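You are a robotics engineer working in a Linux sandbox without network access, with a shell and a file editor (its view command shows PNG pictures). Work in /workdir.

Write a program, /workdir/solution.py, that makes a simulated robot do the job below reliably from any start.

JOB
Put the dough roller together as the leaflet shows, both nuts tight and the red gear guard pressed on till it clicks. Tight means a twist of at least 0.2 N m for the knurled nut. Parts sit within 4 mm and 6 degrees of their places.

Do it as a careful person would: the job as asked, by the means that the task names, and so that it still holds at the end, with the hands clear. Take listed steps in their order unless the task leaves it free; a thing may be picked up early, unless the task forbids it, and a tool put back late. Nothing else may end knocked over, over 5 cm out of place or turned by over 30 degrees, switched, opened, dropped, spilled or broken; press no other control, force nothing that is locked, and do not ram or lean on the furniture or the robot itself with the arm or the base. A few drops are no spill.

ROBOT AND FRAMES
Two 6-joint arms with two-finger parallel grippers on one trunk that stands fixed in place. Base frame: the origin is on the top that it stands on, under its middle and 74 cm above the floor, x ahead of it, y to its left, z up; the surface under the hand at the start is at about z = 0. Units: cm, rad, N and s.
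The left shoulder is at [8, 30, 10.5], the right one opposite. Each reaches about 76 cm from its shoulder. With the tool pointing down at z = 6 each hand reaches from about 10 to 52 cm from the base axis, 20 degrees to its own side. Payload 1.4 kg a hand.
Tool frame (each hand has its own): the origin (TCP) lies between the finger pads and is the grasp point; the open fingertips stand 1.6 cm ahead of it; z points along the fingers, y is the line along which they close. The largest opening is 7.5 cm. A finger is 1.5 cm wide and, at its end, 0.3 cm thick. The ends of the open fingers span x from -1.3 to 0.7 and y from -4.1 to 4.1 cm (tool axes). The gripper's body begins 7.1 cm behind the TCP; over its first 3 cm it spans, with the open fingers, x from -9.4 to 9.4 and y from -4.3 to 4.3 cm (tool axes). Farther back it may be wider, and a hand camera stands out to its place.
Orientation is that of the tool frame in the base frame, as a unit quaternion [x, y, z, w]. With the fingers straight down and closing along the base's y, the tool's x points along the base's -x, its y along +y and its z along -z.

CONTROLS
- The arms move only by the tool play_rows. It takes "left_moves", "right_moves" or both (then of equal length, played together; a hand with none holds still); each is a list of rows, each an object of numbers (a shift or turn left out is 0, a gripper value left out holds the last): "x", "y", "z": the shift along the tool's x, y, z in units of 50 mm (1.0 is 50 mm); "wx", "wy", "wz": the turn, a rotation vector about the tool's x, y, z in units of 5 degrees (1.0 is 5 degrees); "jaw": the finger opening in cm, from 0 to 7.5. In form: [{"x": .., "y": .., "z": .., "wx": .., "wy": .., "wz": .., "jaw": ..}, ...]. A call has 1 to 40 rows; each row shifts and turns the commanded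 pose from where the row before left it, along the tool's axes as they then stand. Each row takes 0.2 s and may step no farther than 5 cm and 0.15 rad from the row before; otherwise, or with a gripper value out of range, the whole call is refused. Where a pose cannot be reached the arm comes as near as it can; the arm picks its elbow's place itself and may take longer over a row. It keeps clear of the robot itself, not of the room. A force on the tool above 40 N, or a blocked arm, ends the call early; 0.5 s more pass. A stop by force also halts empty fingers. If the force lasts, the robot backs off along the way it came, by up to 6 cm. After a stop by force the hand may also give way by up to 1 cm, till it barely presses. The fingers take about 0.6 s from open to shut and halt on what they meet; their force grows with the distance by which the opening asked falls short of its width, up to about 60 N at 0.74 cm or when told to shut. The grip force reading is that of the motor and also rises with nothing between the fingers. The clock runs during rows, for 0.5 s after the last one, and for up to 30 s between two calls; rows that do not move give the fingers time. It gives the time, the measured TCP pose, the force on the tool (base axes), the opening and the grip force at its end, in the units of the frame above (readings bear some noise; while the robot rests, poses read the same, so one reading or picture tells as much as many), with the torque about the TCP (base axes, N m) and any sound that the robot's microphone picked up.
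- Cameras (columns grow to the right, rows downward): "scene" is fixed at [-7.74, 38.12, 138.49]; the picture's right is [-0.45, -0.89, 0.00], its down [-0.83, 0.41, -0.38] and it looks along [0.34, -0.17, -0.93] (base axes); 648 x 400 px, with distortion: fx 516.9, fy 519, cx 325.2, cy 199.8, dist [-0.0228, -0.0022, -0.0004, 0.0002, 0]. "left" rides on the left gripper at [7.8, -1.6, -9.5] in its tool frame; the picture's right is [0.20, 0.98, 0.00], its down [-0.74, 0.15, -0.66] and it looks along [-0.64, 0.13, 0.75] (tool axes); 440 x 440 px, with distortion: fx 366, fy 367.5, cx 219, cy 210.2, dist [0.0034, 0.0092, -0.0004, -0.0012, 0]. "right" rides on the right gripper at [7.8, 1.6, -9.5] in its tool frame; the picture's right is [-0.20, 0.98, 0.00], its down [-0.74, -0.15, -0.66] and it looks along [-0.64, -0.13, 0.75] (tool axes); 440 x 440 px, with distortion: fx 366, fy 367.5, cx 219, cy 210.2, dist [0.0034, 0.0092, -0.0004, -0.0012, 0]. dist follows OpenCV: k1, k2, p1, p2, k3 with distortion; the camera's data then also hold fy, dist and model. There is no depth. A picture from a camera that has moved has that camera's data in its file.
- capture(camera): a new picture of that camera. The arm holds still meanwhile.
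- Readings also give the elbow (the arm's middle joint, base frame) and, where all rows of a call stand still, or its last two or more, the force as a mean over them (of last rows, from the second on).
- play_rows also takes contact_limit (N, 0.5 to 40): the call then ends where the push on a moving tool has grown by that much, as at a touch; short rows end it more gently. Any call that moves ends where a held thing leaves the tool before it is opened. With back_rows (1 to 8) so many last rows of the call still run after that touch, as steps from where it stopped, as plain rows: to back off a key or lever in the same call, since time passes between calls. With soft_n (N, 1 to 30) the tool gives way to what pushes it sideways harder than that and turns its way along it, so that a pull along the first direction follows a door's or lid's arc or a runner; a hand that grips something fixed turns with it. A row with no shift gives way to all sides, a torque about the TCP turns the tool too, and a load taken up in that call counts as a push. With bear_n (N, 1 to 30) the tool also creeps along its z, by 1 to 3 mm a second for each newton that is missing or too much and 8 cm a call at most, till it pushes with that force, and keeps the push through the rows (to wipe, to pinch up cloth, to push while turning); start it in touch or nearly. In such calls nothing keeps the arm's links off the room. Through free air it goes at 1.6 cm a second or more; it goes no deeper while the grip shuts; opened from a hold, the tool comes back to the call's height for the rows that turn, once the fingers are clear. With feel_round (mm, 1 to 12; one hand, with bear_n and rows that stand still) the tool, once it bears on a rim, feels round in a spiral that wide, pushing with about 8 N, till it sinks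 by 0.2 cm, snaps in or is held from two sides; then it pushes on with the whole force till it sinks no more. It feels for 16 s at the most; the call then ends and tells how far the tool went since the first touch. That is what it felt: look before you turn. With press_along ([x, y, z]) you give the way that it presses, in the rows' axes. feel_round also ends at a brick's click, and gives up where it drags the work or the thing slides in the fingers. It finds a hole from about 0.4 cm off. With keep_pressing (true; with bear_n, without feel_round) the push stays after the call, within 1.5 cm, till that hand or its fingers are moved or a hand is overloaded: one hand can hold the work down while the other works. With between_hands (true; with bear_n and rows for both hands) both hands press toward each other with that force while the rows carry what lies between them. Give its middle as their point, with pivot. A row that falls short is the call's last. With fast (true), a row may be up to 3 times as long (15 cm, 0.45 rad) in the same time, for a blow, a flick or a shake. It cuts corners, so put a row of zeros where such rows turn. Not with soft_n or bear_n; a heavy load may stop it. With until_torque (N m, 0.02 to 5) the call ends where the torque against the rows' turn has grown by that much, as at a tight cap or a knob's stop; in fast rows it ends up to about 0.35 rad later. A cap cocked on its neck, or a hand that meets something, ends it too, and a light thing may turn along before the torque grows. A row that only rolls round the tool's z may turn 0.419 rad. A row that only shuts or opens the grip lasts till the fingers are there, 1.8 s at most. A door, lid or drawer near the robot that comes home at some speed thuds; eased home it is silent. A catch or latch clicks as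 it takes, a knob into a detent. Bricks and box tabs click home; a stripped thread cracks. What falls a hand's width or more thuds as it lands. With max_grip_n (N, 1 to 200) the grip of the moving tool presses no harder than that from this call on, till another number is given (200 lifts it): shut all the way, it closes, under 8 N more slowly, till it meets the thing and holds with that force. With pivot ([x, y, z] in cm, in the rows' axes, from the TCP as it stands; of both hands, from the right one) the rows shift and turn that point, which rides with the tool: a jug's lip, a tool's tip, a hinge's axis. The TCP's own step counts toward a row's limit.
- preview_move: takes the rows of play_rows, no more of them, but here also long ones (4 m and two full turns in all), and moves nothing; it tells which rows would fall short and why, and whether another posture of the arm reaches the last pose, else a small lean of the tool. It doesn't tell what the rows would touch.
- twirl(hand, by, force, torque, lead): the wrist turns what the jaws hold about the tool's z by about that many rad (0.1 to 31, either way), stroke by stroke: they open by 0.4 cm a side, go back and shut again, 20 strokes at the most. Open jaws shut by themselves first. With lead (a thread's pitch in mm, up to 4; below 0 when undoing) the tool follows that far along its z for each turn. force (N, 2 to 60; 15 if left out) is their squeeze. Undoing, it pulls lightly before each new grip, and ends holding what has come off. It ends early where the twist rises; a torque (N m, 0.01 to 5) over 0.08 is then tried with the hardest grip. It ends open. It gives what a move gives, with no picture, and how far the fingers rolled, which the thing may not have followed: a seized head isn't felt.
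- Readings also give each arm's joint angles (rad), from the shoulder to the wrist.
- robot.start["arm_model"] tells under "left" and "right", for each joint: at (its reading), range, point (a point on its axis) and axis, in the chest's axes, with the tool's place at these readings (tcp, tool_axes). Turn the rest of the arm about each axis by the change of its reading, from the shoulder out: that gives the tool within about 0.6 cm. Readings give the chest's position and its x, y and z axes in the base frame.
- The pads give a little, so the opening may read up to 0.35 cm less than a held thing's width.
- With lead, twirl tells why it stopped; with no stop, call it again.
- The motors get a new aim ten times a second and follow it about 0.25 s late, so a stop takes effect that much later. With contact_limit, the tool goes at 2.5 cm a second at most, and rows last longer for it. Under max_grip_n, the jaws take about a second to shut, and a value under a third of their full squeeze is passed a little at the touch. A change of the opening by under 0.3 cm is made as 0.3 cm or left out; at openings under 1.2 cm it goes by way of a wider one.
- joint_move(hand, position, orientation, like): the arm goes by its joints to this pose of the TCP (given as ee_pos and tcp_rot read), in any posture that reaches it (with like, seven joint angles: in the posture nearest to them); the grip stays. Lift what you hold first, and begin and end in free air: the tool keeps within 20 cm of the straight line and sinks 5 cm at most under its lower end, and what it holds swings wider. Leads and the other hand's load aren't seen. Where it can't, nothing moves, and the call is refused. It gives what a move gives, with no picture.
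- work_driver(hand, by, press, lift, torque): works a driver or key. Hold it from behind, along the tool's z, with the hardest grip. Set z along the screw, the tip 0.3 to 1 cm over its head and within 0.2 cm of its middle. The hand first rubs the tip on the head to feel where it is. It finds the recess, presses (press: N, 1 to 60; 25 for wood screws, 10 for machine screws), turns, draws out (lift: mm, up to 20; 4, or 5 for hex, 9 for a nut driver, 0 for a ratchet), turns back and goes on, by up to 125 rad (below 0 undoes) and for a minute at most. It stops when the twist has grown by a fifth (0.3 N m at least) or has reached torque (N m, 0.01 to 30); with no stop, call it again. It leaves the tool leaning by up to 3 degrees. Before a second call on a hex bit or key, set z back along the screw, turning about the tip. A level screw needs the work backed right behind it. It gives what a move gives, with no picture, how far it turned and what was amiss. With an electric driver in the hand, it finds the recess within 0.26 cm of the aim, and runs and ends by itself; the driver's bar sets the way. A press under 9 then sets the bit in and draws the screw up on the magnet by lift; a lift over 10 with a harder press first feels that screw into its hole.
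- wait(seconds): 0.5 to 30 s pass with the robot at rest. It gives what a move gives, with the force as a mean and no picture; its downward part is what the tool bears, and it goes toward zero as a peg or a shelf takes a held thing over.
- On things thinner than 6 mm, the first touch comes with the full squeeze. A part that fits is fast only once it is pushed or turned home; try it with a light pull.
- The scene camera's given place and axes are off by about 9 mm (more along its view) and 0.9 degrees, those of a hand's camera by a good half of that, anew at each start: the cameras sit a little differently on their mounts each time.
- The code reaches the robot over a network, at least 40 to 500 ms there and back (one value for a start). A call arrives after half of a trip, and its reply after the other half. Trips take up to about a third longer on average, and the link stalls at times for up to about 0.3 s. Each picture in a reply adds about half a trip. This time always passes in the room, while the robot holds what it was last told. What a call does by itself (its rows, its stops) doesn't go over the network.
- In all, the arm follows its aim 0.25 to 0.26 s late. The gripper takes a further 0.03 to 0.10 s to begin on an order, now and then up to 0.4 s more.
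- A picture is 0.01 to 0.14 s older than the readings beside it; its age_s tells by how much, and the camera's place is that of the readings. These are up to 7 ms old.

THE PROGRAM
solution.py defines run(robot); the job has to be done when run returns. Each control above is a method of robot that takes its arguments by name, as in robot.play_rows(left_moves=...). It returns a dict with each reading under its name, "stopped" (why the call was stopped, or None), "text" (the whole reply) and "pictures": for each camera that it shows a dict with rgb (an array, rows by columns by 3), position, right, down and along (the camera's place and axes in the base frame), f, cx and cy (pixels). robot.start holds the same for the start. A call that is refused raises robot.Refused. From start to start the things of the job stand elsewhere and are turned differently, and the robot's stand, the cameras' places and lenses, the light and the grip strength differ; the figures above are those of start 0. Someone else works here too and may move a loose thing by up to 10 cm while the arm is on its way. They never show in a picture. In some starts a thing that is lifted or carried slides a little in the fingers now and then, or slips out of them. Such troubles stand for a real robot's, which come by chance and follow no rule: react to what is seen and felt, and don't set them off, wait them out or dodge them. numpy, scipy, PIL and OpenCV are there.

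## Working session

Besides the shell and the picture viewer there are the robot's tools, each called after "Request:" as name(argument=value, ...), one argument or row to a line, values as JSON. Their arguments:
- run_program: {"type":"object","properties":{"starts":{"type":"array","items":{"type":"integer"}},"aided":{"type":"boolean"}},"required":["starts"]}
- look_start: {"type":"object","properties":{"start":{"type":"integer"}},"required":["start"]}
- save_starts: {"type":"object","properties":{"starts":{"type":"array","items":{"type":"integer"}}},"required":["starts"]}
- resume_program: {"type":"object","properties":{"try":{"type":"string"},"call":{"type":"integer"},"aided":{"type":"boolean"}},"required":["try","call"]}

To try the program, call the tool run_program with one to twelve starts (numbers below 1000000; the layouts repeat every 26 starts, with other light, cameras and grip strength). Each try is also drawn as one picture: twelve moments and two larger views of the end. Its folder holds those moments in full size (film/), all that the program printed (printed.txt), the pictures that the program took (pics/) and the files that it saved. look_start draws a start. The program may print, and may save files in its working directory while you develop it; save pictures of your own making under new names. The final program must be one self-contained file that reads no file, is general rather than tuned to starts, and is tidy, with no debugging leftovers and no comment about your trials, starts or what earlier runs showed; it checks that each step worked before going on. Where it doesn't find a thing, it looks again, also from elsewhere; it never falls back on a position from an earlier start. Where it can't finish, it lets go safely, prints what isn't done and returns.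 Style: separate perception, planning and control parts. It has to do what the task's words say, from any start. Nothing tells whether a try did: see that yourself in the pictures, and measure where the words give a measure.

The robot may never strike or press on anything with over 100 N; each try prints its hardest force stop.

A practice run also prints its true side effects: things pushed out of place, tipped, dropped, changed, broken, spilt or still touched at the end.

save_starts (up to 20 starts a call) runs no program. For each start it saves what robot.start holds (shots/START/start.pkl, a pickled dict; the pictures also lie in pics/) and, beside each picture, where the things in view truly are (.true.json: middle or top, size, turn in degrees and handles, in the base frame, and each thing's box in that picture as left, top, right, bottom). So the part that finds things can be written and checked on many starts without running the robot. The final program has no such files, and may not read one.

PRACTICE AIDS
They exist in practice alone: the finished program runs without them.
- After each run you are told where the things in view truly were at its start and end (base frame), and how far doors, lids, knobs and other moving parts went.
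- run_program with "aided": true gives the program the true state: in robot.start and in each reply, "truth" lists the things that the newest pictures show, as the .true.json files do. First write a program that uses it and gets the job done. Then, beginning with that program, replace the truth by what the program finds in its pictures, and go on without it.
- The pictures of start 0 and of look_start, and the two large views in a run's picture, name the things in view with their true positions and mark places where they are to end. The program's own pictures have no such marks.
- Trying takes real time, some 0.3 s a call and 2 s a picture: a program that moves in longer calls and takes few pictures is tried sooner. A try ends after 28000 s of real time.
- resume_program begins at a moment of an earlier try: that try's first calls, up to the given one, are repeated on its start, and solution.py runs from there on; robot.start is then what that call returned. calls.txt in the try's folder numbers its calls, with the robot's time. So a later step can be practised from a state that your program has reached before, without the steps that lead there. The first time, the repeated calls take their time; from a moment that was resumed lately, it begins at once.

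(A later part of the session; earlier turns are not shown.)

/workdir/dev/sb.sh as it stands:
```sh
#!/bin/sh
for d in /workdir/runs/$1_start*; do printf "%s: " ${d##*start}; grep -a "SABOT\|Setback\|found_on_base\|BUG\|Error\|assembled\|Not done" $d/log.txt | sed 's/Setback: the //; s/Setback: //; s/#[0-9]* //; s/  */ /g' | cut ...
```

Request:
run_program(
  starts=[2028,2011,2012,2013,2014,2015,2016,2017,2018],
)

```text
start 2028: the program ran to its end; ended at 1526 s after 636 calls; force stops 0; side effects: none; picture: runs/048_start2028/film.png
truly, at the start (base frame, cm): roller frame middle [27.2, 17.2, 6.9], turned 6.0 degrees; short bearing middle [44.7, 8.1, 1.2], turned 172.0 degrees; tall bearing middle [12.9, -16.4, 2.1], turned 131.0 degrees; bearing cap middle [31.6, -13.8, 0.6], turned 146.0 degrees; short bearing middle [36.9, -27.8, 1.2], turned 112.0 degrees; tall bearing middle [38.7, -19.5, 2.1], turned 130.0 degrees; bearing cap middle [28.9, -0.5, 0.6], turned 78.0 degrees; plain roll middle [44.7, 39.1, 4.6], turned -78.0 degrees; handwheel roll middle [53.0, 43.2, 4.6], turned -78.0 degrees; feed plate middle [60.1, -13.0, 0.9], turned -74.0 degrees; feed plate middle [56.2, 12.6, 0.9], turned 168.0 degrees; knurled nut middle [17.9, 0.3, 0.9], turned -168.0 degrees; knurled nut middle [24.3, 39.5, 0.9], turned -46.0 degrees; gear guard middle [20.7, 52.4, 6.0], turned -96.0 degrees; roll rest middle [49.0, 41.1, 2.4], turned -78.0 degrees; plate rest middle [48.4, -10.3, 0.6], turned -85.0 degrees
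truly, at the end (base frame, cm): roller frame middle [27.2, 17.2, 6.9], turned 6.0 degrees; tall bearing middle [33.1, 17.8, 9.0], turned -174.0 degrees; bearing cap middle [33.0, 17.7, 11.8], turned -175.0 degrees; tall bearing middle [18.9, 16.4, 9.0], turned -174.0 degrees; bearing cap middle [18.8, 16.4, 11.8], turned 6.0 degrees; plain roll middle [27.1, 17.2, 6.1], turned 6.0 degrees; handwheel roll middle [24.7, 17.0, 10.3], turned 6.0 degrees; feed plate middle [25.3, 23.6, 8.3], turned -174.0 degrees; feed plate middle [26.7, 10.6, 8.3], turned 6.0 degrees; knurled nut middle [19.1, 13.8, 13.2], turned -158.0 degrees; knurled nut middle [33.2, 15.3, 13.2], turned -18.0 degrees; gear guard middle [36.0, 18.1, 7.4], turned 6.0 degrees; roll rest middle [48.3, 40.3, 2.4], turned -79.0 degrees

start 2011: the program ran to its end; ended at 1254 s after 536 calls; force stops 0; side effects: none; picture: runs/048_start2011/film.png
truly, at the start (base frame, cm): roller frame middle [22.8, -18.9, 6.9], turned 95.0 degrees; short bearing middle [21.8, -38.7, 1.2], turned 112.0 degrees; tall bearing middle [39.4, -19.9, 2.1], turned 152.0 degrees; bearing cap middle [27.8, -38.2, 0.6], turned 2.0 degrees; short bearing middle [10.5, -43.2, 1.2], turned -66.0 degrees; tall bearing middle [17.8, -50.8, 2.1], turned -8.0 degrees; bearing cap middle [42.7, -54.8, 0.6], turned -165.0 degrees; plain roll middle [34.5, 11.3, 4.6], turned -68.0 degrees; handwheel roll middle [42.0, 16.8, 4.6], turned -68.0 degrees; feed plate middle [41.2, -43.3, 1.8], turned 66.0 degrees; feed plate middle [54.2, -29.9, 0.9], turned 179.0 degrees; knurled nut middle [27.2, -1.3, 0.9], turned 87.0 degrees; knurled nut middle [45.5, -18.5, 0.9], turned -77.0 degrees; gear guard middle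 [13.3, 14.1, 6.0], turned -102.0 degrees; roll rest middle [38.3, 14.0, 2.4], turned -68.0 degrees; plate rest middle [50.1, -43.3, 0.6], turned -113.0 degrees
truly, at the end (base frame, cm): roller frame middle [22.8, -18.9, 6.9], turned 95.0 degrees; tall bearing middle [22.4, -13.0, 9.0], turned 95.0 degrees; bearing cap middle [22.4, -13.0, 11.8], turned -86.0 degrees; tall bearing middle [23.6, -27.2, 9.0], turned 95.0 degrees; bearing cap middle [23.6, -27.3, 11.8], turned -86.0 degrees; plain roll middle [22.9, -18.9, 6.1], turned 95.0 degrees; handwheel roll middle [23.1, -21.5, 10.3], turned 95.0 degrees; feed plate middle [29.6, -19.5, 8.3], turned 95.0 degrees; feed plate middle [16.4, -20.7, 8.3], turned 95.0 degrees; knurled nut middle [24.9, -12.9, 13.2], turned -36.0 degrees; knurled nut middle [26.0, -27.0, 13.2], turned -106.0 degrees; gear guard middle [22.1, -10.0, 7.4], turned 95.0 degrees; plate rest middle [50.1, -43.3, 0.6], turned -113.0 degrees

start 2012: the program ran to its end; ended at 1205 s after 585 calls; force stops 0; side effects: none; picture: runs/048_start2012/film.png
truly, at the start (base frame, cm): roller frame middle [35.2, 12.1, 6.9], turned -79.0 degrees; short bearing middle [30.5, -14.7, 1.2], turned 50.0 degrees; tall bearing middle [7.3, -12.6, 2.1], turned 24.0 degrees; bearing cap middle [44.9, -24.7, 0.6], turned -23.0 degrees; short bearing middle [17.3, -30.4, 1.2], turned 17.0 degrees; tall bearing middle [20.0, -16.6, 2.1], turned 85.0 degrees; bearing cap middle [58.6, 14.3, 0.6], turned 69.0 degrees; plain roll middle [42.8, 42.6, 4.6], turned -76.0 degrees; handwheel roll middle [51.0, 46.9, 4.6], turned -76.0 degrees; feed plate middle [39.9, -27.9, 0.9], turned 78.0 degrees; feed plate middle [57.5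, -6.9, 0.9], turned -72.0 degrees; knurled nut middle [49.4, 15.1, 0.9], turned -157.0 degrees; knurled nut middle [20.6, 8.3, 0.9], turned -138.0 degrees; gear guard middle [12.0, 48.2, 6.0], turned -71.0 degrees; plate rest middle [41.8, -14.9, 0.6], turned -91.0 degrees; roll rest middle [47.0, 44.7, 2.4], turned -76.0 degrees
truly, at the end (base frame, cm): roller frame middle [35.2, 12.1, 6.9], turned -79.0 degrees; tall bearing middle [36.4, 6.3, 9.0], turned 101.0 degrees; bearing cap middle [36.3, 6.4, 11.8], turned -79.0 degrees; tall bearing middle [33.5, 20.3, 9.0], turned 101.0 degrees; bearing cap middle [33.5, 20.4, 11.8], turned 101.0 degrees; plain roll middle [35.2, 12.3, 6.1], turned -79.0 degrees; handwheel roll middle [34.7, 14.6, 10.3], turned -79.0 degrees; feed plate middle [28.4, 12.0, 8.3], turned 101.0 degrees; feed plate middle [41.5, 14.7, 8.3], turned -79.0 degrees; knurled nut middle [33.9, 5.9, 13.2], turned 169.0 degrees; knurled nut middle [31.1, 19.8, 13.2], turned -136.0 degrees; gear guard middle [36.9, 3.4, 7.4], turned -79.0 degrees; roll rest middle [46.4, 44.5, 2.4], turned -76.0 degrees

start 2013: the program ran to its end; ended at 1159 s after 540 calls; force stops 0; side effects: none; picture: runs/048_start2013/film.png
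truly, at the start (base frame, cm): roller frame middle [24.9, 35.7, 6.9], turned 175.0 degrees; short bearing middle [57.2, 2.1, 1.2], turned 140.0 degrees; tall bearing middle [11.1, -2.1, 2.1], turned -35.0 degrees; bearing cap middle [22.5, 18.4, 0.6], turned -90.0 degrees; short bearing middle [24.5, 12.9, 1.2], turned 169.0 degrees; tall bearing middle [41.6, 38.0, 2.1], turned -87.0 degrees; bearing cap middle [33.3, -4.2, 0.6], turned 154.0 degrees; plain roll middle [46.0, 54.5, 4.6], turned -99.0 degrees; handwheel roll middle [55.2, 55.2, 4.6], turned -99.0 degrees; feed plate middle [34.7, 12.5, 2.0], turned 59.0 degrees; feed plate middle [58.1, 19.7, 0.9], turned 66.0 degrees; knurled nut middle [20.0, 50.0, 0.9], turned -127.0 degrees; knurled nut middle [30.5, 62.6, 0.9], turned 98.0 degrees; gear guard middle [25.1, 72.8, 6.0], turned 20.0 degrees; plate rest middle [42.4, 8.5, 0.6], turned -89.0 degrees; rolling pin middle [66.6, -23.0, 2.8], turned 0.0 degrees
truly, at the end (base frame, cm): roller frame middle [24.9, 35.7, 6.9], turned 175.0 degrees; short bearing middle [19.1, 36.1, 5.7], turned 175.0 degrees; tall bearing middle [33.3, 34.9, 9.0], turned -5.0 degrees; bearing cap middle [33.3, 35.0, 11.8], turned 175.0 degrees; short bearing middle [33.3, 34.9, 5.7], turned 175.0 degrees; tall bearing middle [19.0, 36.3, 9.0], turned 174.0 degrees; bearing cap middle [19.0, 36.2, 11.8], turned -5.0 degrees; plain roll middle [25.2, 35.6, 6.1], turned 175.0 degrees; handwheel roll middle [27.5, 35.5, 10.3], turned 175.0 degrees; feed plate middle [26.8, 42.2, 8.3], turned 175.0 degrees; feed plate middle [25.7, 29.0, 8.3], turned 175.0 degrees; knurled nut middle [33.4, 37.4, 13.2], turned 95.0 degrees; knurled nut middle [19.3, 38.7, 13.2], turned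 53.0 degrees; gear guard middle [16.0, 36.5, 7.4], turned 175.0 degrees; roll rest middle [49.0, 53.7, 2.4], turned -103.0 degrees

start 2014: the program ran to its end; ended at 1176 s after 567 calls; force stops 0; side effects: none; picture: runs/048_start2014/film.png
truly, at the start (base frame, cm): roller frame middle [35.2, 13.6, 6.9], turned -164.0 degrees; short bearing middle [28.3, -29.1, 1.2], turned 113.0 degrees; tall bearing middle [12.5, -9.5, 2.1], turned 83.0 degrees; bearing cap middle [33.5, -4.8, 0.6], turned 10.0 degrees; short bearing middle [13.6, -2.5, 1.2], turned 124.0 degrees; tall bearing middle [59.1, 4.5, 2.1], turned 44.0 degrees; bearing cap middle [13.2, 8.9, 0.6], turned 36.0 degrees; plain roll middle [35.0, 41.7, 4.6], turned -74.0 degrees; handwheel roll middle [43.0, 46.3, 4.6], turned -74.0 degrees; feed plate middle [48.7, -24.4, 1.7], turned -116.0 degrees; feed plate middle [57.5, 19.4, 0.9], turned 74.0 degrees; knurled nut middle [27.9, 57.1, 0.9], turned -11.0 degrees; knurled nut middle [60.4, 36.0, 0.9], turned 119.0 degrees; gear guard middle [15.2, 46.6, 6.0], turned -112.0 degrees; roll rest middle [39.1, 44.0, 2.4], turned -74.0 degrees; plate rest middle [46.2, -14.4, 0.6], turned -116.0 degrees
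truly, at the end (base frame, cm): roller frame middle [35.2, 13.5, 6.9], turned -164.0 degrees; bearing cap middle [43.3, 15.9, 11.8], turned 16.0 degrees; tall bearing middle [43.3, 15.8, 9.0], turned 16.0 degrees; bearing cap middle [29.6, 11.9, 11.8], turned 16.0 degrees; plain roll middle [35.3, 13.6, 6.1], turned -164.0 degrees; handwheel roll middle [37.6, 14.2, 10.3], turned -164.0 degrees; feed plate middle [38.2, 7.6, 8.3], turned 16.0 degrees; feed plate middle [34.6, 20.2, 8.3], turned 16.0 degrees; knurled nut middle [28.9, 14.3, 13.2], turned -54.0 degrees; knurled nut middle [42.6, 18.3, 13.2], turned 65.0 degrees; gear guard middle [26.7, 11.1, 7.4], turned -164.0 degrees; roll rest middle [39.1, 44.0, 2.4], turned -74.0 degrees

start 2015: the program ran to its end; ended at 1065 s after 504 calls; force stops 0; side effects: none; picture: runs/048_start2015/film.png
truly, at the start (base frame, cm): roller frame middle [33.6, 33.8, 6.9], turned -90.0 degrees; short bearing middle [50.5, 36.9, 1.2], turned 30.0 degrees; bearing cap middle [9.3, 11.9, 0.6], turned -41.0 degrees; short bearing middle [17.1, 36.2, 1.2], turned -150.0 degrees; tall bearing middle [29.5, 7.3, 2.1], turned 95.0 degrees; bearing cap middle [27.4, -14.0, 0.6], turned 38.0 degrees; plain roll middle [37.1, 65.9, 4.6], turned -96.0 degrees; handwheel roll middle [46.3, 67.1, 4.6], turned -96.0 degrees; feed plate middle [43.4, 1.9, 0.9], turned -71.0 degrees; feed plate middle [55.9, 24.9, 0.9], turned 36.0 degrees; knurled nut middle [13.0, 51.6, 0.9], turned 141.0 degrees; knurled nut middle [53.5, 43.6, 0.9], turned 76.0 degrees; gear guard middle [24.6, 58.2, 6.0], turned -1.0 degrees; plate rest middle [52.7, 9.1, 0.6], turned -101.0 degrees; rolling pin middle [66.6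, -23.0, 2.8], turned 0.0 degrees; leaflet middle [76.4, 33.6, 13.3], turned -87.0 degrees
truly, at the end (base frame, cm): roller frame middle [33.6, 33.8, 6.9], turned -90.0 degrees; short bearing middle [33.6, 42.2, 5.7], turned 90.0 degrees; tall bearing middle [33.7, 27.8, 9.0], turned 90.0 degrees; bearing cap middle [33.6, 42.0, 11.8], turned 90.0 degrees; short bearing middle [33.5, 27.8, 5.7], turned -90.0 degrees; tall bearing middle [33.6, 42.2, 9.0], turned 90.0 degrees; bearing cap middle [33.5, 27.9, 11.8], turned 90.0 degrees; plain roll middle [33.5, 34.1, 6.1], turned -90.0 degrees; handwheel roll middle [33.7, 36.1, 10.3], turned -90.0 degrees; feed plate middle [40.2, 34.9, 8.3], turned -90.0 degrees; feed plate middle [27.0, 35.0, 8.3], turned 91.0 degrees; knurled nut middle [31.1, 42.1, 13.2], turned -19.0 degrees; knurled nut middle [31.1, 27.9, 13.2], turned 81.0 degrees; gear guard middle [33.6, 24.9, 7.4], turned -90.0 degrees; roll rest middle [41.3, 65.1, 2.4], turned -96.0 degrees

start 2016: the program ran to its end; ended at 2682 s after 1500 calls; force stops 0; side effects: none; picture: runs/048_start2016/film.png
truly, at the start (base frame, cm): roller frame middle [25.4, -3.8, 6.9], turned 118.0 degrees; short bearing middle [13.6, -42.6, 1.2], turned 131.0 degrees; tall bearing middle [29.7, -31.6, 2.1], turned 108.0 degrees; bearing cap middle [49.5, -9.2, 0.6], turned 125.0 degrees; short bearing middle [44.3, -20.3, 1.2], turned 109.0 degrees; tall bearing middle [29.9, -39.2, 2.1], turned 77.0 degrees; bearing cap middle [28.1, -22.4, 0.6], turned 110.0 degrees; plain roll middle [34.2, 23.5, 4.6], turned -99.0 degrees; handwheel roll middle [43.4, 24.4, 4.6], turned -99.0 degrees; feed plate middle [43.2, -44.0, 1.6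], turned -58.0 degrees; feed plate middle [53.4, -27.9, 2.1], turned 0.0 degrees; knurled nut middle [47.3, 4.0, 0.9], turned 61.0 degrees; knurled nut middle [42.5, -1.7, 0.9], turned 34.0 degrees; gear guard middle [60.1, 6.9, 6.0], turned 110.0 degrees; roll rest middle [38.9, 23.9, 2.4], turned -99.0 degrees; plate rest middle [46.5, -33.2, 0.6], turned -81.0 degrees
truly, at the end (base frame, cm): roller frame middle [22.8, -4.9, 6.9], turned 141.0 degrees; short bearing middle [18.3, -1.3, 5.7], turned -39.0 degrees; tall bearing middle [29.7, -31.6, 2.1], turned 108.0 degrees; bearing cap middle [49.5, -9.2, 0.6], turned 125.0 degrees; short bearing middle [29.2, -10.2, 5.7], turned 138.0 degrees; tall bearing middle [29.9, -39.2, 2.1], turned 77.0 degrees; bearing cap middle [31.9, -24.0, 0.6], turned 97.0 degrees; plain roll middle [24.5, -3.0, 7.6], turned 123.0 degrees; handwheel roll middle [43.4, 24.3, 4.6], turned -99.0 degrees; feed plate middle [43.2, -44.0, 1.6], turned -58.0 degrees; feed plate middle [53.4, -27.9, 2.0], turned 0.0 degrees; knurled nut middle [47.3, 4.0, 0.9], turned 61.0 degrees; knurled nut middle [42.5, -1.7, 0.9], turned 34.0 degrees; gear guard middle [60.1, 6.9, 6.0], turned 110.0 degrees; plate rest middle [46.5, -33.2, 0.6], turned -81.0 degrees
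GAVE UP

start 2017: the program ran to its end; ended at 1294 s after 619 calls; force stops 0; side effects: none; picture: runs/048_start2017/film.png
truly, at the start (base frame, cm): roller frame middle [35.8, 28.1, 6.9], turned -91.0 degrees; short bearing middle [49.6, 18.3, 1.2], turned 85.0 degrees; tall bearing middle [16.2, -3.6, 2.1], turned 177.0 degrees; bearing cap middle [19.5, 15.3, 0.6], turned 4.0 degrees; short bearing middle [27.7, 8.9, 1.2], turned -82.0 degrees; tall bearing middle [22.7, 5.1, 2.1], turned 13.0 degrees; bearing cap middle [23.7, -14.9, 0.6], turned 136.0 degrees; plain roll middle [43.5, 54.8, 4.6], turned -107.0 degrees; handwheel roll middle [52.8, 54.3, 4.6], turned -107.0 degrees; feed plate middle [37.5, -16.9, 0.9], turned 157.0 degrees; feed plate middle [54.1, -6.1, 2.1], turned -76.0 degrees; knurled nut middle [34.4, 53.4, 0.9], turned -3.0 degrees; knurled nut middle [32.7, 48.5, 0.9], turned -89.0 degrees; gear guard middle [19.3, 53.8, 6.0], turned -160.0 degrees; rolling pin middle [66.6, -33.0, 2.8], turned 0.0 degrees; roll rest middle [48.2, 54.4, 2.4], turned -107.0 degrees
truly, at the end (base frame, cm): roller frame middle [35.8, 28.1, 6.9], turned -91.0 degrees; tall bearing middle [35.7, 22.1, 9.0], turned -91.0 degrees; bearing cap middle [35.8, 36.4, 11.8], turned 89.0 degrees; tall bearing middle [35.9, 36.4, 9.0], turned 89.0 degrees; bearing cap middle [35.8, 22.3, 11.8], turned -90.0 degrees; plain roll middle [35.8, 28.3, 6.1], turned -90.0 degrees; handwheel roll middle [35.8, 30.3, 10.3], turned -91.0 degrees; feed plate middle [29.3, 29.4, 8.3], turned -90.0 degrees; feed plate middle [42.5, 29.2, 8.3], turned 89.0 degrees; knurled nut middle [33.4, 36.4, 13.2], turned -64.0 degrees; knurled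 nut middle [33.3, 22.2, 13.2], turned 54.0 degrees; gear guard middle [35.7, 11.4, 2.0], turned 90.0 degrees; roll rest middle [47.5, 54.4, 2.4], turned -106.0 degrees

start 2018: the program ran to its end; ended at 1455 s after 600 calls; force stops 0; side effects: none; picture: runs/048_start2018/film.png
truly, at the start (base frame, cm): roller frame middle [28.7, 10.2, 6.9], turned -87.0 degrees; short bearing middle [49.4, 8.3, 1.2], turned -24.0 degrees; tall bearing middle [6.5, -11.1, 2.1], turned -12.0 degrees; bearing cap middle [11.6, 11.7, 0.6], turned 55.0 degrees; short bearing middle [14.6, 1.8, 1.2], turned 48.0 degrees; tall bearing middle [18.5, -22.2, 2.1], turned 42.0 degrees; bearing cap middle [29.2, -27.8, 0.6], turned 126.0 degrees; plain roll middle [38.4, 33.4, 4.6], turned -77.0 degrees; handwheel roll middle [46.7, 37.6, 4.6], turned -77.0 degrees; feed plate middle [28.3, -17.5, 0.9], turned -93.0 degrees; feed plate middle [46.6, -10.6, 2.1], turned 61.0 degrees; knurled nut middle [16.0, 37.6, 0.9], turned 175.0 degrees; knurled nut middle [30.1, 54.7, 0.9], turned 12.0 degrees; gear guard middle [23.1, 34.9, 6.0], turned 96.0 degrees; plate rest middle [48.3, -12.2, 0.6], turned -100.0 degrees; roll rest middle [42.7, 35.5, 2.4], turned -77.0 degrees
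truly, at the end (base frame, cm): roller frame middle [28.8, 10.2, 6.9], turned -87.0 degrees; bearing cap middle [28.4, 18.5, 11.8], turned 93.0 degrees; tall bearing middle [29.0, 4.4, 9.0], turned 92.0 degrees; bearing cap middle [29.1, 4.3, 11.8], turned 93.0 degrees; plain roll middle [28.7, 10.6, 6.1], turned -88.0 degrees; handwheel roll middle [28.7, 12.8, 10.3], turned -88.0 degrees; feed plate middle [35.4, 11.7, 8.3], turned -87.0 degrees; feed plate middle [22.1, 11.1, 8.3], turned 93.0 degrees; knurled nut middle [26.6, 4.2, 13.2], turned 9.0 degrees; knurled nut middle [25.9, 18.4, 13.2], turned -66.0 degrees; gear guard middle [29.2, 1.3, 7.4], turned -87.0 degrees; roll rest middle [42.7, 35.5, 2.4], turned -77.0 degrees
```

```bash
cd /workdir; sh dev/sb.sh 048 | cut -c1-260; echo; awk '/carry guard.*final/{p=1} p{print} /carry plate/{if(p) exit}' runs/048_start2017/log.txt | grep -v " held " | cut -c1-150 | tail -32
```

```text
2011:  short bearing is not where the hand expects it; short bearing is not where it was; The dough roller is assembled.;
2012:  short bearing is not where the hand expects it; The dough roller is assembled.;
2013:  short bearing slipped out of the fingers; tall bearing is not where it was; The dough roller is assembled.;
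2014:  short bearing is not where the hand expects it; The dough roller is assembled.;
2015:  plate is not where the hand expects it; The dough roller is assembled.;
2016:  short bearing is not where the hand expects it; short bearing slipped out of the fingers; plain roll does not go in; plain roll is not where the hand expects it; plain roll has shifted too far in the fingers; plain roll does not go in; plain roll has sh
2017:  plate does not go in; The dough roller is assembled.;
2018:  guard does not click; The dough roller is assembled.;
2028:  nut does not go in; The dough roller is assembled.;

== #415 t900 carry guard left cost 6.0 final from [  18.7   54.4    0.4 -159.6    1.6] to [ 35.4  19.4   1.4 -90.5   0. ] grip [  0.8   0.   12.1 179.
  #417 thing guard True 0.85/516 [  18.8   54.5    0.5 -159.6    1.5]
  #420 l {'max_grip_n': 200}  [18.28, 55.26, 12.69] F [0.7, 0.5, 0.7] M [0.0, 0.0, 0.0] o 5.52 
     off z3.7 [0.25 0.4  0.58] 1.2deg frame 0.74/486 F [-3.7  2.1 -3. ]
     off z3.7 [ 0.02 -0.14  0.01] 0.4deg frame 0.73/476 F [-1.6 -1.2 -0.5]
  #427 tap 
     off z3.7 [ 0.47 -0.28 -0.35] 0.6deg frame 0.72/458 F [-0.3 -0.4 -0.5]
     off z3.7 [ 0.09 -0.11 -0.3 ] 0.6deg frame 0.69/473 F [ 1.6 -2.1  0.5]
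     off z3.7 [ 0.08 -0.1  -0.3 ] 0.6deg frame 0.69/475 F [ 1.6 -2.1  0.5]
  #432 tap 
     off z2.0 [-0.2  -0.01  0.66] 0.3deg frame 0.71/472 F [ 1.4 -0.3  0.9]
     off z2.0 [-0.2   0.02  0.12] 0.3deg frame 0.71/441 F [ 0.5 -0.2 -0.7]
     off z1.8 [0.15 0.02 0.37] 0.3deg frame 0.72/440 F [ 0.5 -0.2 -0.7]
  #437 tap 
     off z1.8 [0.09 0.08 0.23] 0.7deg frame 0.72/436 F [ 0.9 -1.7  0. ]
  #442 l {}  [35.36, 17.78, 13.67] F [5.3, -1.3, 16.9] M [0.46, 1.3, -0.07] o 5.52 {'heard': 'snap'}
  #442 press True [-0.13  0.14 -0.51] [ 5.3 -1.3 16.9]
  #446 frame l 0.62/617 [ 35.4  29.4  -0.1 -90.4   0.4]
  #446 thing guard True 0.82/527 [ 35.3  19.3   1.5 -90.7   0.3]
     off_seat [ 0.04  0.03  0.14  0.02  0.12 -0.36]
SAVED 446 t950 cpu 96
  #450 frame l 0.58/415 [ 35.6  29.7   0.  -90.3   0.1]
  #452 frame l 0.68/579 [ 35.5  29.5   0.  -90.4   0.4]
  #454 recognise plate True 0.60/641  [ 37.4 -17.2   0.8 157.1   1. ] 
== #454 t969 carry plate left cost 4.6 final from [ 37.4 -17.2   0.8 -22.9   1. ] to [28.9 29.7  7.6 89.6  0. ] grip [ -5.6   1.4   2.4 116.4 116.4 -2
```

```bash
cd /workdir; grep -n "^==\|Setback" runs/048_start2016/log.txt | cut -c1-175 | head -14
```

```text
39:== #14 t36 carry cap right cost 5.4 stop from [ 28.2 -22.5  -0.1 -69.3   0.2] to [ 32.  -24.    0.  -82.9   0. ] grip [   0.    -2.4    1.8  127.3 -127.3    0. ] 1.8
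49:== #32 t62 carry short bearing right cost 3.5 final from [ 44.5 -20.1  -0.2 -70.5   1.4] to [ 29.4 -11.    4.5 -61.    0. ] grip [   0.    -0.4    2.  -116.4  116.4   20.5]
52:Setback: the short bearing is not where the hand expects it
58:== #39 t79 carry short bearing right cost 3.5 final from [ 41.8 -13.5  -0.2 109.7   1. ] to [ 29.4 -11.    4.5 119.    0. ] grip [  0.    0.4   2.  116.4 116.4 -20.5] 2.4
65:Setback: the short bearing slipped out of the fingers
72:== #56 t112 carry short bearing right cost 3.5 final from [ 43.  -14.2  -0.2 107.5   1.4] to [ 29.4 -11.1   4.5 118.8   0. ] grip [  0.    0.4   2.  116.4 116.4 -20.5] 2.4
93:== #78 t156 carry short bearing right cost 3.6 final from [ 13.3 -42.8  -0.  -48.4   1.4] to [ 22.6   1.3   4.5 118.8   0. ] grip [  0.    0.4   2.  116.4 116.4 -20.5] 2.4
121:== #109 t222 carry plain roll left cost 3.0 final from [ 34.   25.1   4.6 -99.5   0.4] to [ 26.1  -4.8   6.1 118.8  15. ] grip [  0.2   0.    0.7 179.3   0.  -15.7] 4.0
192:Setback: the plain roll does not go in
202:== #181 t400 carry plain roll left cost 3.8 final from [ 45.3  41.9   1.8 179.4   1.8] to [ 26.1  -4.8   6.1 118.9   0. ] grip [  1.4   0.    0.7 179.3   0.  -15.7] 4.0
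205:Setback: the plain roll is not where the hand expects it
209:== #188 t417 carry plain roll left cost 4.5 final from [ 45.4  41.7   1.9 177.9   1.3] to [ 26.1  -4.8   6.1 118.9   0. ] grip [ -0.8   0.    0.8 177.3   0.  -31.3] 4.0
294:Setback: the plain roll has shifted too far in the fingers
310:== #294 t555 carry plain roll right cost 3.2 final from [ 50.4 -16.3   1.9  26.5   1. ] to [ 26.   -4.8   6.1 118.9  15. ] grip [ -0.2   0.    0.7   0.  170.    0. ] 4.0
```

```bash
cd /workdir; wc -l src/*.py; ls runs/048_start2017 runs/048_start2016; tail -80 runs/048_start2017/log.txt
```

```text
   240 src/a_geometry.py
   163 src/b_kinematics.py
   265 src/c_parts.py
   243 src/d_edges.py
   196 src/d_tints.py
    87 src/e_calibration.py
   115 src/f_world.py
   261 src/g_sight.py
   234 src/h_space.py
   266 src/i_grips.py
   205 src/j_arms.py
   176 src/k_scout.py
   224 src/l_handler.py
   136 src/m_job.py
  2811 total
runs/048_start2016:
calls.txt
film
film.png
log.txt
ov
pics
printed.txt
solution.py
st

runs/048_start2017:
calls.txt
film
film.png
log.txt
ov
pics
printed.txt
solution.py
st
     off z7.6 [0.06 0.27 0.94] 1.1deg frame 0.72/43 F [-0.6 -1.4 -0.7]
  #542 l {'contact_limit': 8} STOP:row 4 (left hand): touch [41.87, 35.17, 11.47] F [0.6, 0.8, 0.3] M [0.01, 0.2, -0.04] o 0.28 
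  #543 felt miss [ 0.32 -0.14  1.06] [-1.6 -0.5  6. ]
  #544 held False 0.00/0 [   0.76   -5.72    1.7   109.15 -108.84  -31.61]
     off z7.6 [0.09 0.41 0.58] 1.1deg frame 0.76/44 F [-1.6 -0.5  6. ]
     bias [ 0. -0.  0.]
  #545 held False 0.00/0 [   0.76   -5.72    1.7   109.15 -108.84  -31.61]
     off z9.3 [ 0.1  -0.38 -0.63] 1.1deg frame 0.75/44 F [-1.6 -0.5  6. ]
  #547 held False 0.00/0 [   0.76   -5.72    1.7   109.15 -108.84  -31.61]
     off z9.3 [ 0.1  -0.42 -0.68] 0.9deg frame 0.69/44 F [-5.8  0.6  0.1]
  #549 held False 0.69/51 [   0.76   -5.72    1.7   109.15 -108.84  -31.61]
     off z9.3 [ 0.09 -0.41 -0.62] 1.4deg frame 0.65/45 F [-2.8 -0.7 -2.4]
  #551 held False 0.75/52 [   0.76   -5.72    1.7   109.15 -108.84  -31.61]
     off z9.3 [ 0.06 -0.32 -0.42] 1.3deg frame 0.66/47 F [-4.1 -1.  -2.2]
  #553 tap 
  #554 held False 0.74/52 [   0.76   -5.72    1.7   109.15 -108.84  -31.61]
     off z7.6 [-0.64  0.95  1.63] 3.2deg frame 0.63/46 F [-0.1  0.1 -0.8]
  #555 felt miss [0.7  0.17 0.46] [-0.6 -0.5 -0.4]
  #556 held False 0.46/109 [   0.76   -5.72    1.7   109.15 -108.84  -31.61]
     off z9.3 [-0.91  1.84  0.34] 5.3deg frame 0.70/50 F [-0.6 -0.5 -0.4]
  #558 held False 0.55/83 [   0.76   -5.72    1.7   109.15 -108.84  -31.61]
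     off z9.3 [-0.34  0.14  0.3 ] 1.1deg frame 0.63/73 F [-4.1 -0.5 -3.7]
  #560 held False 0.78/61 [   0.76   -5.72    1.7   109.15 -108.84  -31.61]
     off z9.3 [-0.11  0.03  0.05] 0.1deg frame 0.66/71 F [-0.8  0.8 -0.8]
  #561 tap 
  #562 held False 0.68/64 [   0.76   -5.72    1.7   109.15 -108.84  -31.61]
     off z7.6 [0.44 0.69 1.62] 2.4deg frame 0.74/52 F [0.9 0.6 4.2]
  #564 held False 0.75/67 [   0.76   -5.72    1.7   109.15 -108.84  -31.61]
     off z9.3 [ 0.61  0.68 -0.04] 2.3deg frame 0.74/51 F [2.8 0.1 0.1]
  #566 held False 0.83/62 [   0.76   -5.72    1.7   109.15 -108.84  -31.61]
     off z9.3 [0.37 0.12 0.02] 0.7deg frame 0.74/56 F [-3.7 -2.2 -1.9]
  #568 held False 0.86/56 [   0.76   -5.72    1.7   109.15 -108.84  -31.61]
     off z9.3 [-0.03  0.01  0.04] 0.2deg frame 0.62/47 F [-0.7 -1.   0.4]
  #569 tap 0.6
  #570 held False 0.86/57 [   0.76   -5.72    1.7   109.15 -108.84  -31.61]
     off z7.6 [-0.22  1.17  1.52] 2.7deg frame 0.72/52 F [-1.7  0.2  1. ]
  #572 held False 0.65/79 [   0.76   -5.72    1.7   109.15 -108.84  -31.61]
     off z9.3 [-0.3   1.1   0.01] 2.5deg frame 0.69/60 F [-2.3 -0.6 -1.1]
  #574 held False 0.79/63 [   0.76   -5.72    1.7   109.15 -108.84  -31.61]
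     off z9.3 [-0.09  0.39 -0.06] 0.7deg frame 0.62/56 F [ 1.8 -0.2 -0.3]
  #576 held False 0.80/62 [   0.76   -5.72    1.7   109.15 -108.84  -31.61]
     off z9.3 [ 0.03  0.1  -0.01] 0.2deg frame 0.66/53 F [ 1.1 -0.1  0.3]
  #577 tap 
  #578 held False 0.86/56 [   0.76   -5.72    1.7   109.15 -108.84  -31.61]
     off z7.6 [-0.28  0.75  1.62] 1.8deg frame 0.65/49 F [ 1.2 -0.6  3.5]
Setback: the plate does not go in
  #580 free_hands False
  #581 felt miss [-0.61 -0.2  -0.53] [ 0.2  0.4 -1.7]
  #582 held True 0.41/222 [   0.76   -5.72    1.7   109.15 -108.84  -31.61]
  #584 held True 0.46/236 [   0.78   -5.74    1.6   109.76 -109.56  -30.87]
  #586 l {'contact_limit': 6} STOP:row 3 (left hand): touch [30.88, 50.42, 3.54] F [0.0, -0.4, 0.1] M [-0.01, 0.01, -0.01] o 0.28 
  #587 l {'contact_limit': 6} STOP:row 4 (left hand): touch [30.93, 50.44, 3.57] F [0.4, 2.7, 0.5] M [-0.05, 0.01, -0.05] o 0.28 
SAVED 590 t1239 cpu 136
  #593 frame l 0.71/320 [ 35.5  29.5  -0.  -90.5   0.4]
  #595 frame l 0.64/273 [ 35.5  29.5   0.  -91.    0.8]
  #597 recognise plate True 0.68/700  [  26.5   45.5    0.1 -143.6    1.9] 
== #597 t1249 carry plate left cost 2.7 final from [  26.5   45.5    0.1 -143.6    1.9] to [42.1 29.4  7.6 89.2  0. ] grip [  5.6  -0.1   2.3 127.3 127.3   0. ] 0.4
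  #599 thing plate True 0.72/375 [  26.4   45.4    0.3 -143.3    0.7]
  #603 l {'max_grip_n': 200}  [22.33, 42.94, 2.9] F [0.4, -0.2, 1.5] M [-0.05, 0.16, -0.02] o 0.31 
  #604 felt miss [-0.1  -0.09 -0.46] [-0.2  0.1 -1.6]
  #605 held True 0.79/267 [   0.07   -5.61    2.2  -127.19 -127.33    0.02]
  #607 held True 0.78/237 [   0.07   -5.61    2.2  -127.19 -127.33    0.02]
     off z9.3 [-0.36  0.3   1.32] 1.2deg frame 0.76/84 F [-5.2 -1.3 -3.9]
  #609 held True 0.79/234 [   0.07   -5.61    2.2  -127.19 -127.33    0.02]
     off z9.3 [ 0.1  -0.21 -0.16] 0.9deg frame 0.69/98 F [4.6 1.6 1.1]
  #610 tap 
  #611 held True 0.79/235 [   0.07   -5.61    2.2  -127.19 -127.33    0.02]
     off z7.6 [0.25 0.03 1.11] 0.4deg frame 0.71/76 F [3.4 1.6 5.3]
  #612 tap 
  #613 held True 0.79/228 [   0.07   -5.61    2.2  -127.19 -127.33    0.02]
     off z7.6 [-0.03  0.09  0.68] 0.2deg frame 0.72/73 F [2.7 0.7 0.8]
  #614 felt miss [ 0.11 -0.02  0.48] [1.5 0.2 3. ]
  #615 held True 0.76/217 [   0.07   -5.61    2.2  -127.19 -127.33    0.02]
     off z7.6 [-0.04  0.13 -0.04] 0.4deg frame 0.63/87 F [1.5 0.2 3. ]
  #618 frame l 0.35/197 [ 35.5  29.5   0.  -90.8   0. ]
  #618 thing plate True 0.76/294 [ 42.   29.5   7.7 -90.7   1.2]
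     off_seat [-0.08 -0.07  0.12 -1.14  0.17  0.11]
The dough roller is assembled.
SAVED 619 t1294 cpu 148
END calls 619 pics 213 t 1293.6 cpu 148 {'add': 7, 'take_stock': 12, 'parking': 1, 'find_path': 18, '__init__': 4, 'about_to_be_shut_in': 4, 'best_hop': 11, 'viewpoint': 2, 'look': 6, 'solve': 5, 'frame_in': 22, 'recognise': 9, 'thing_in': 5, 'held_in': 30, 'longest_stroke': 2}
```

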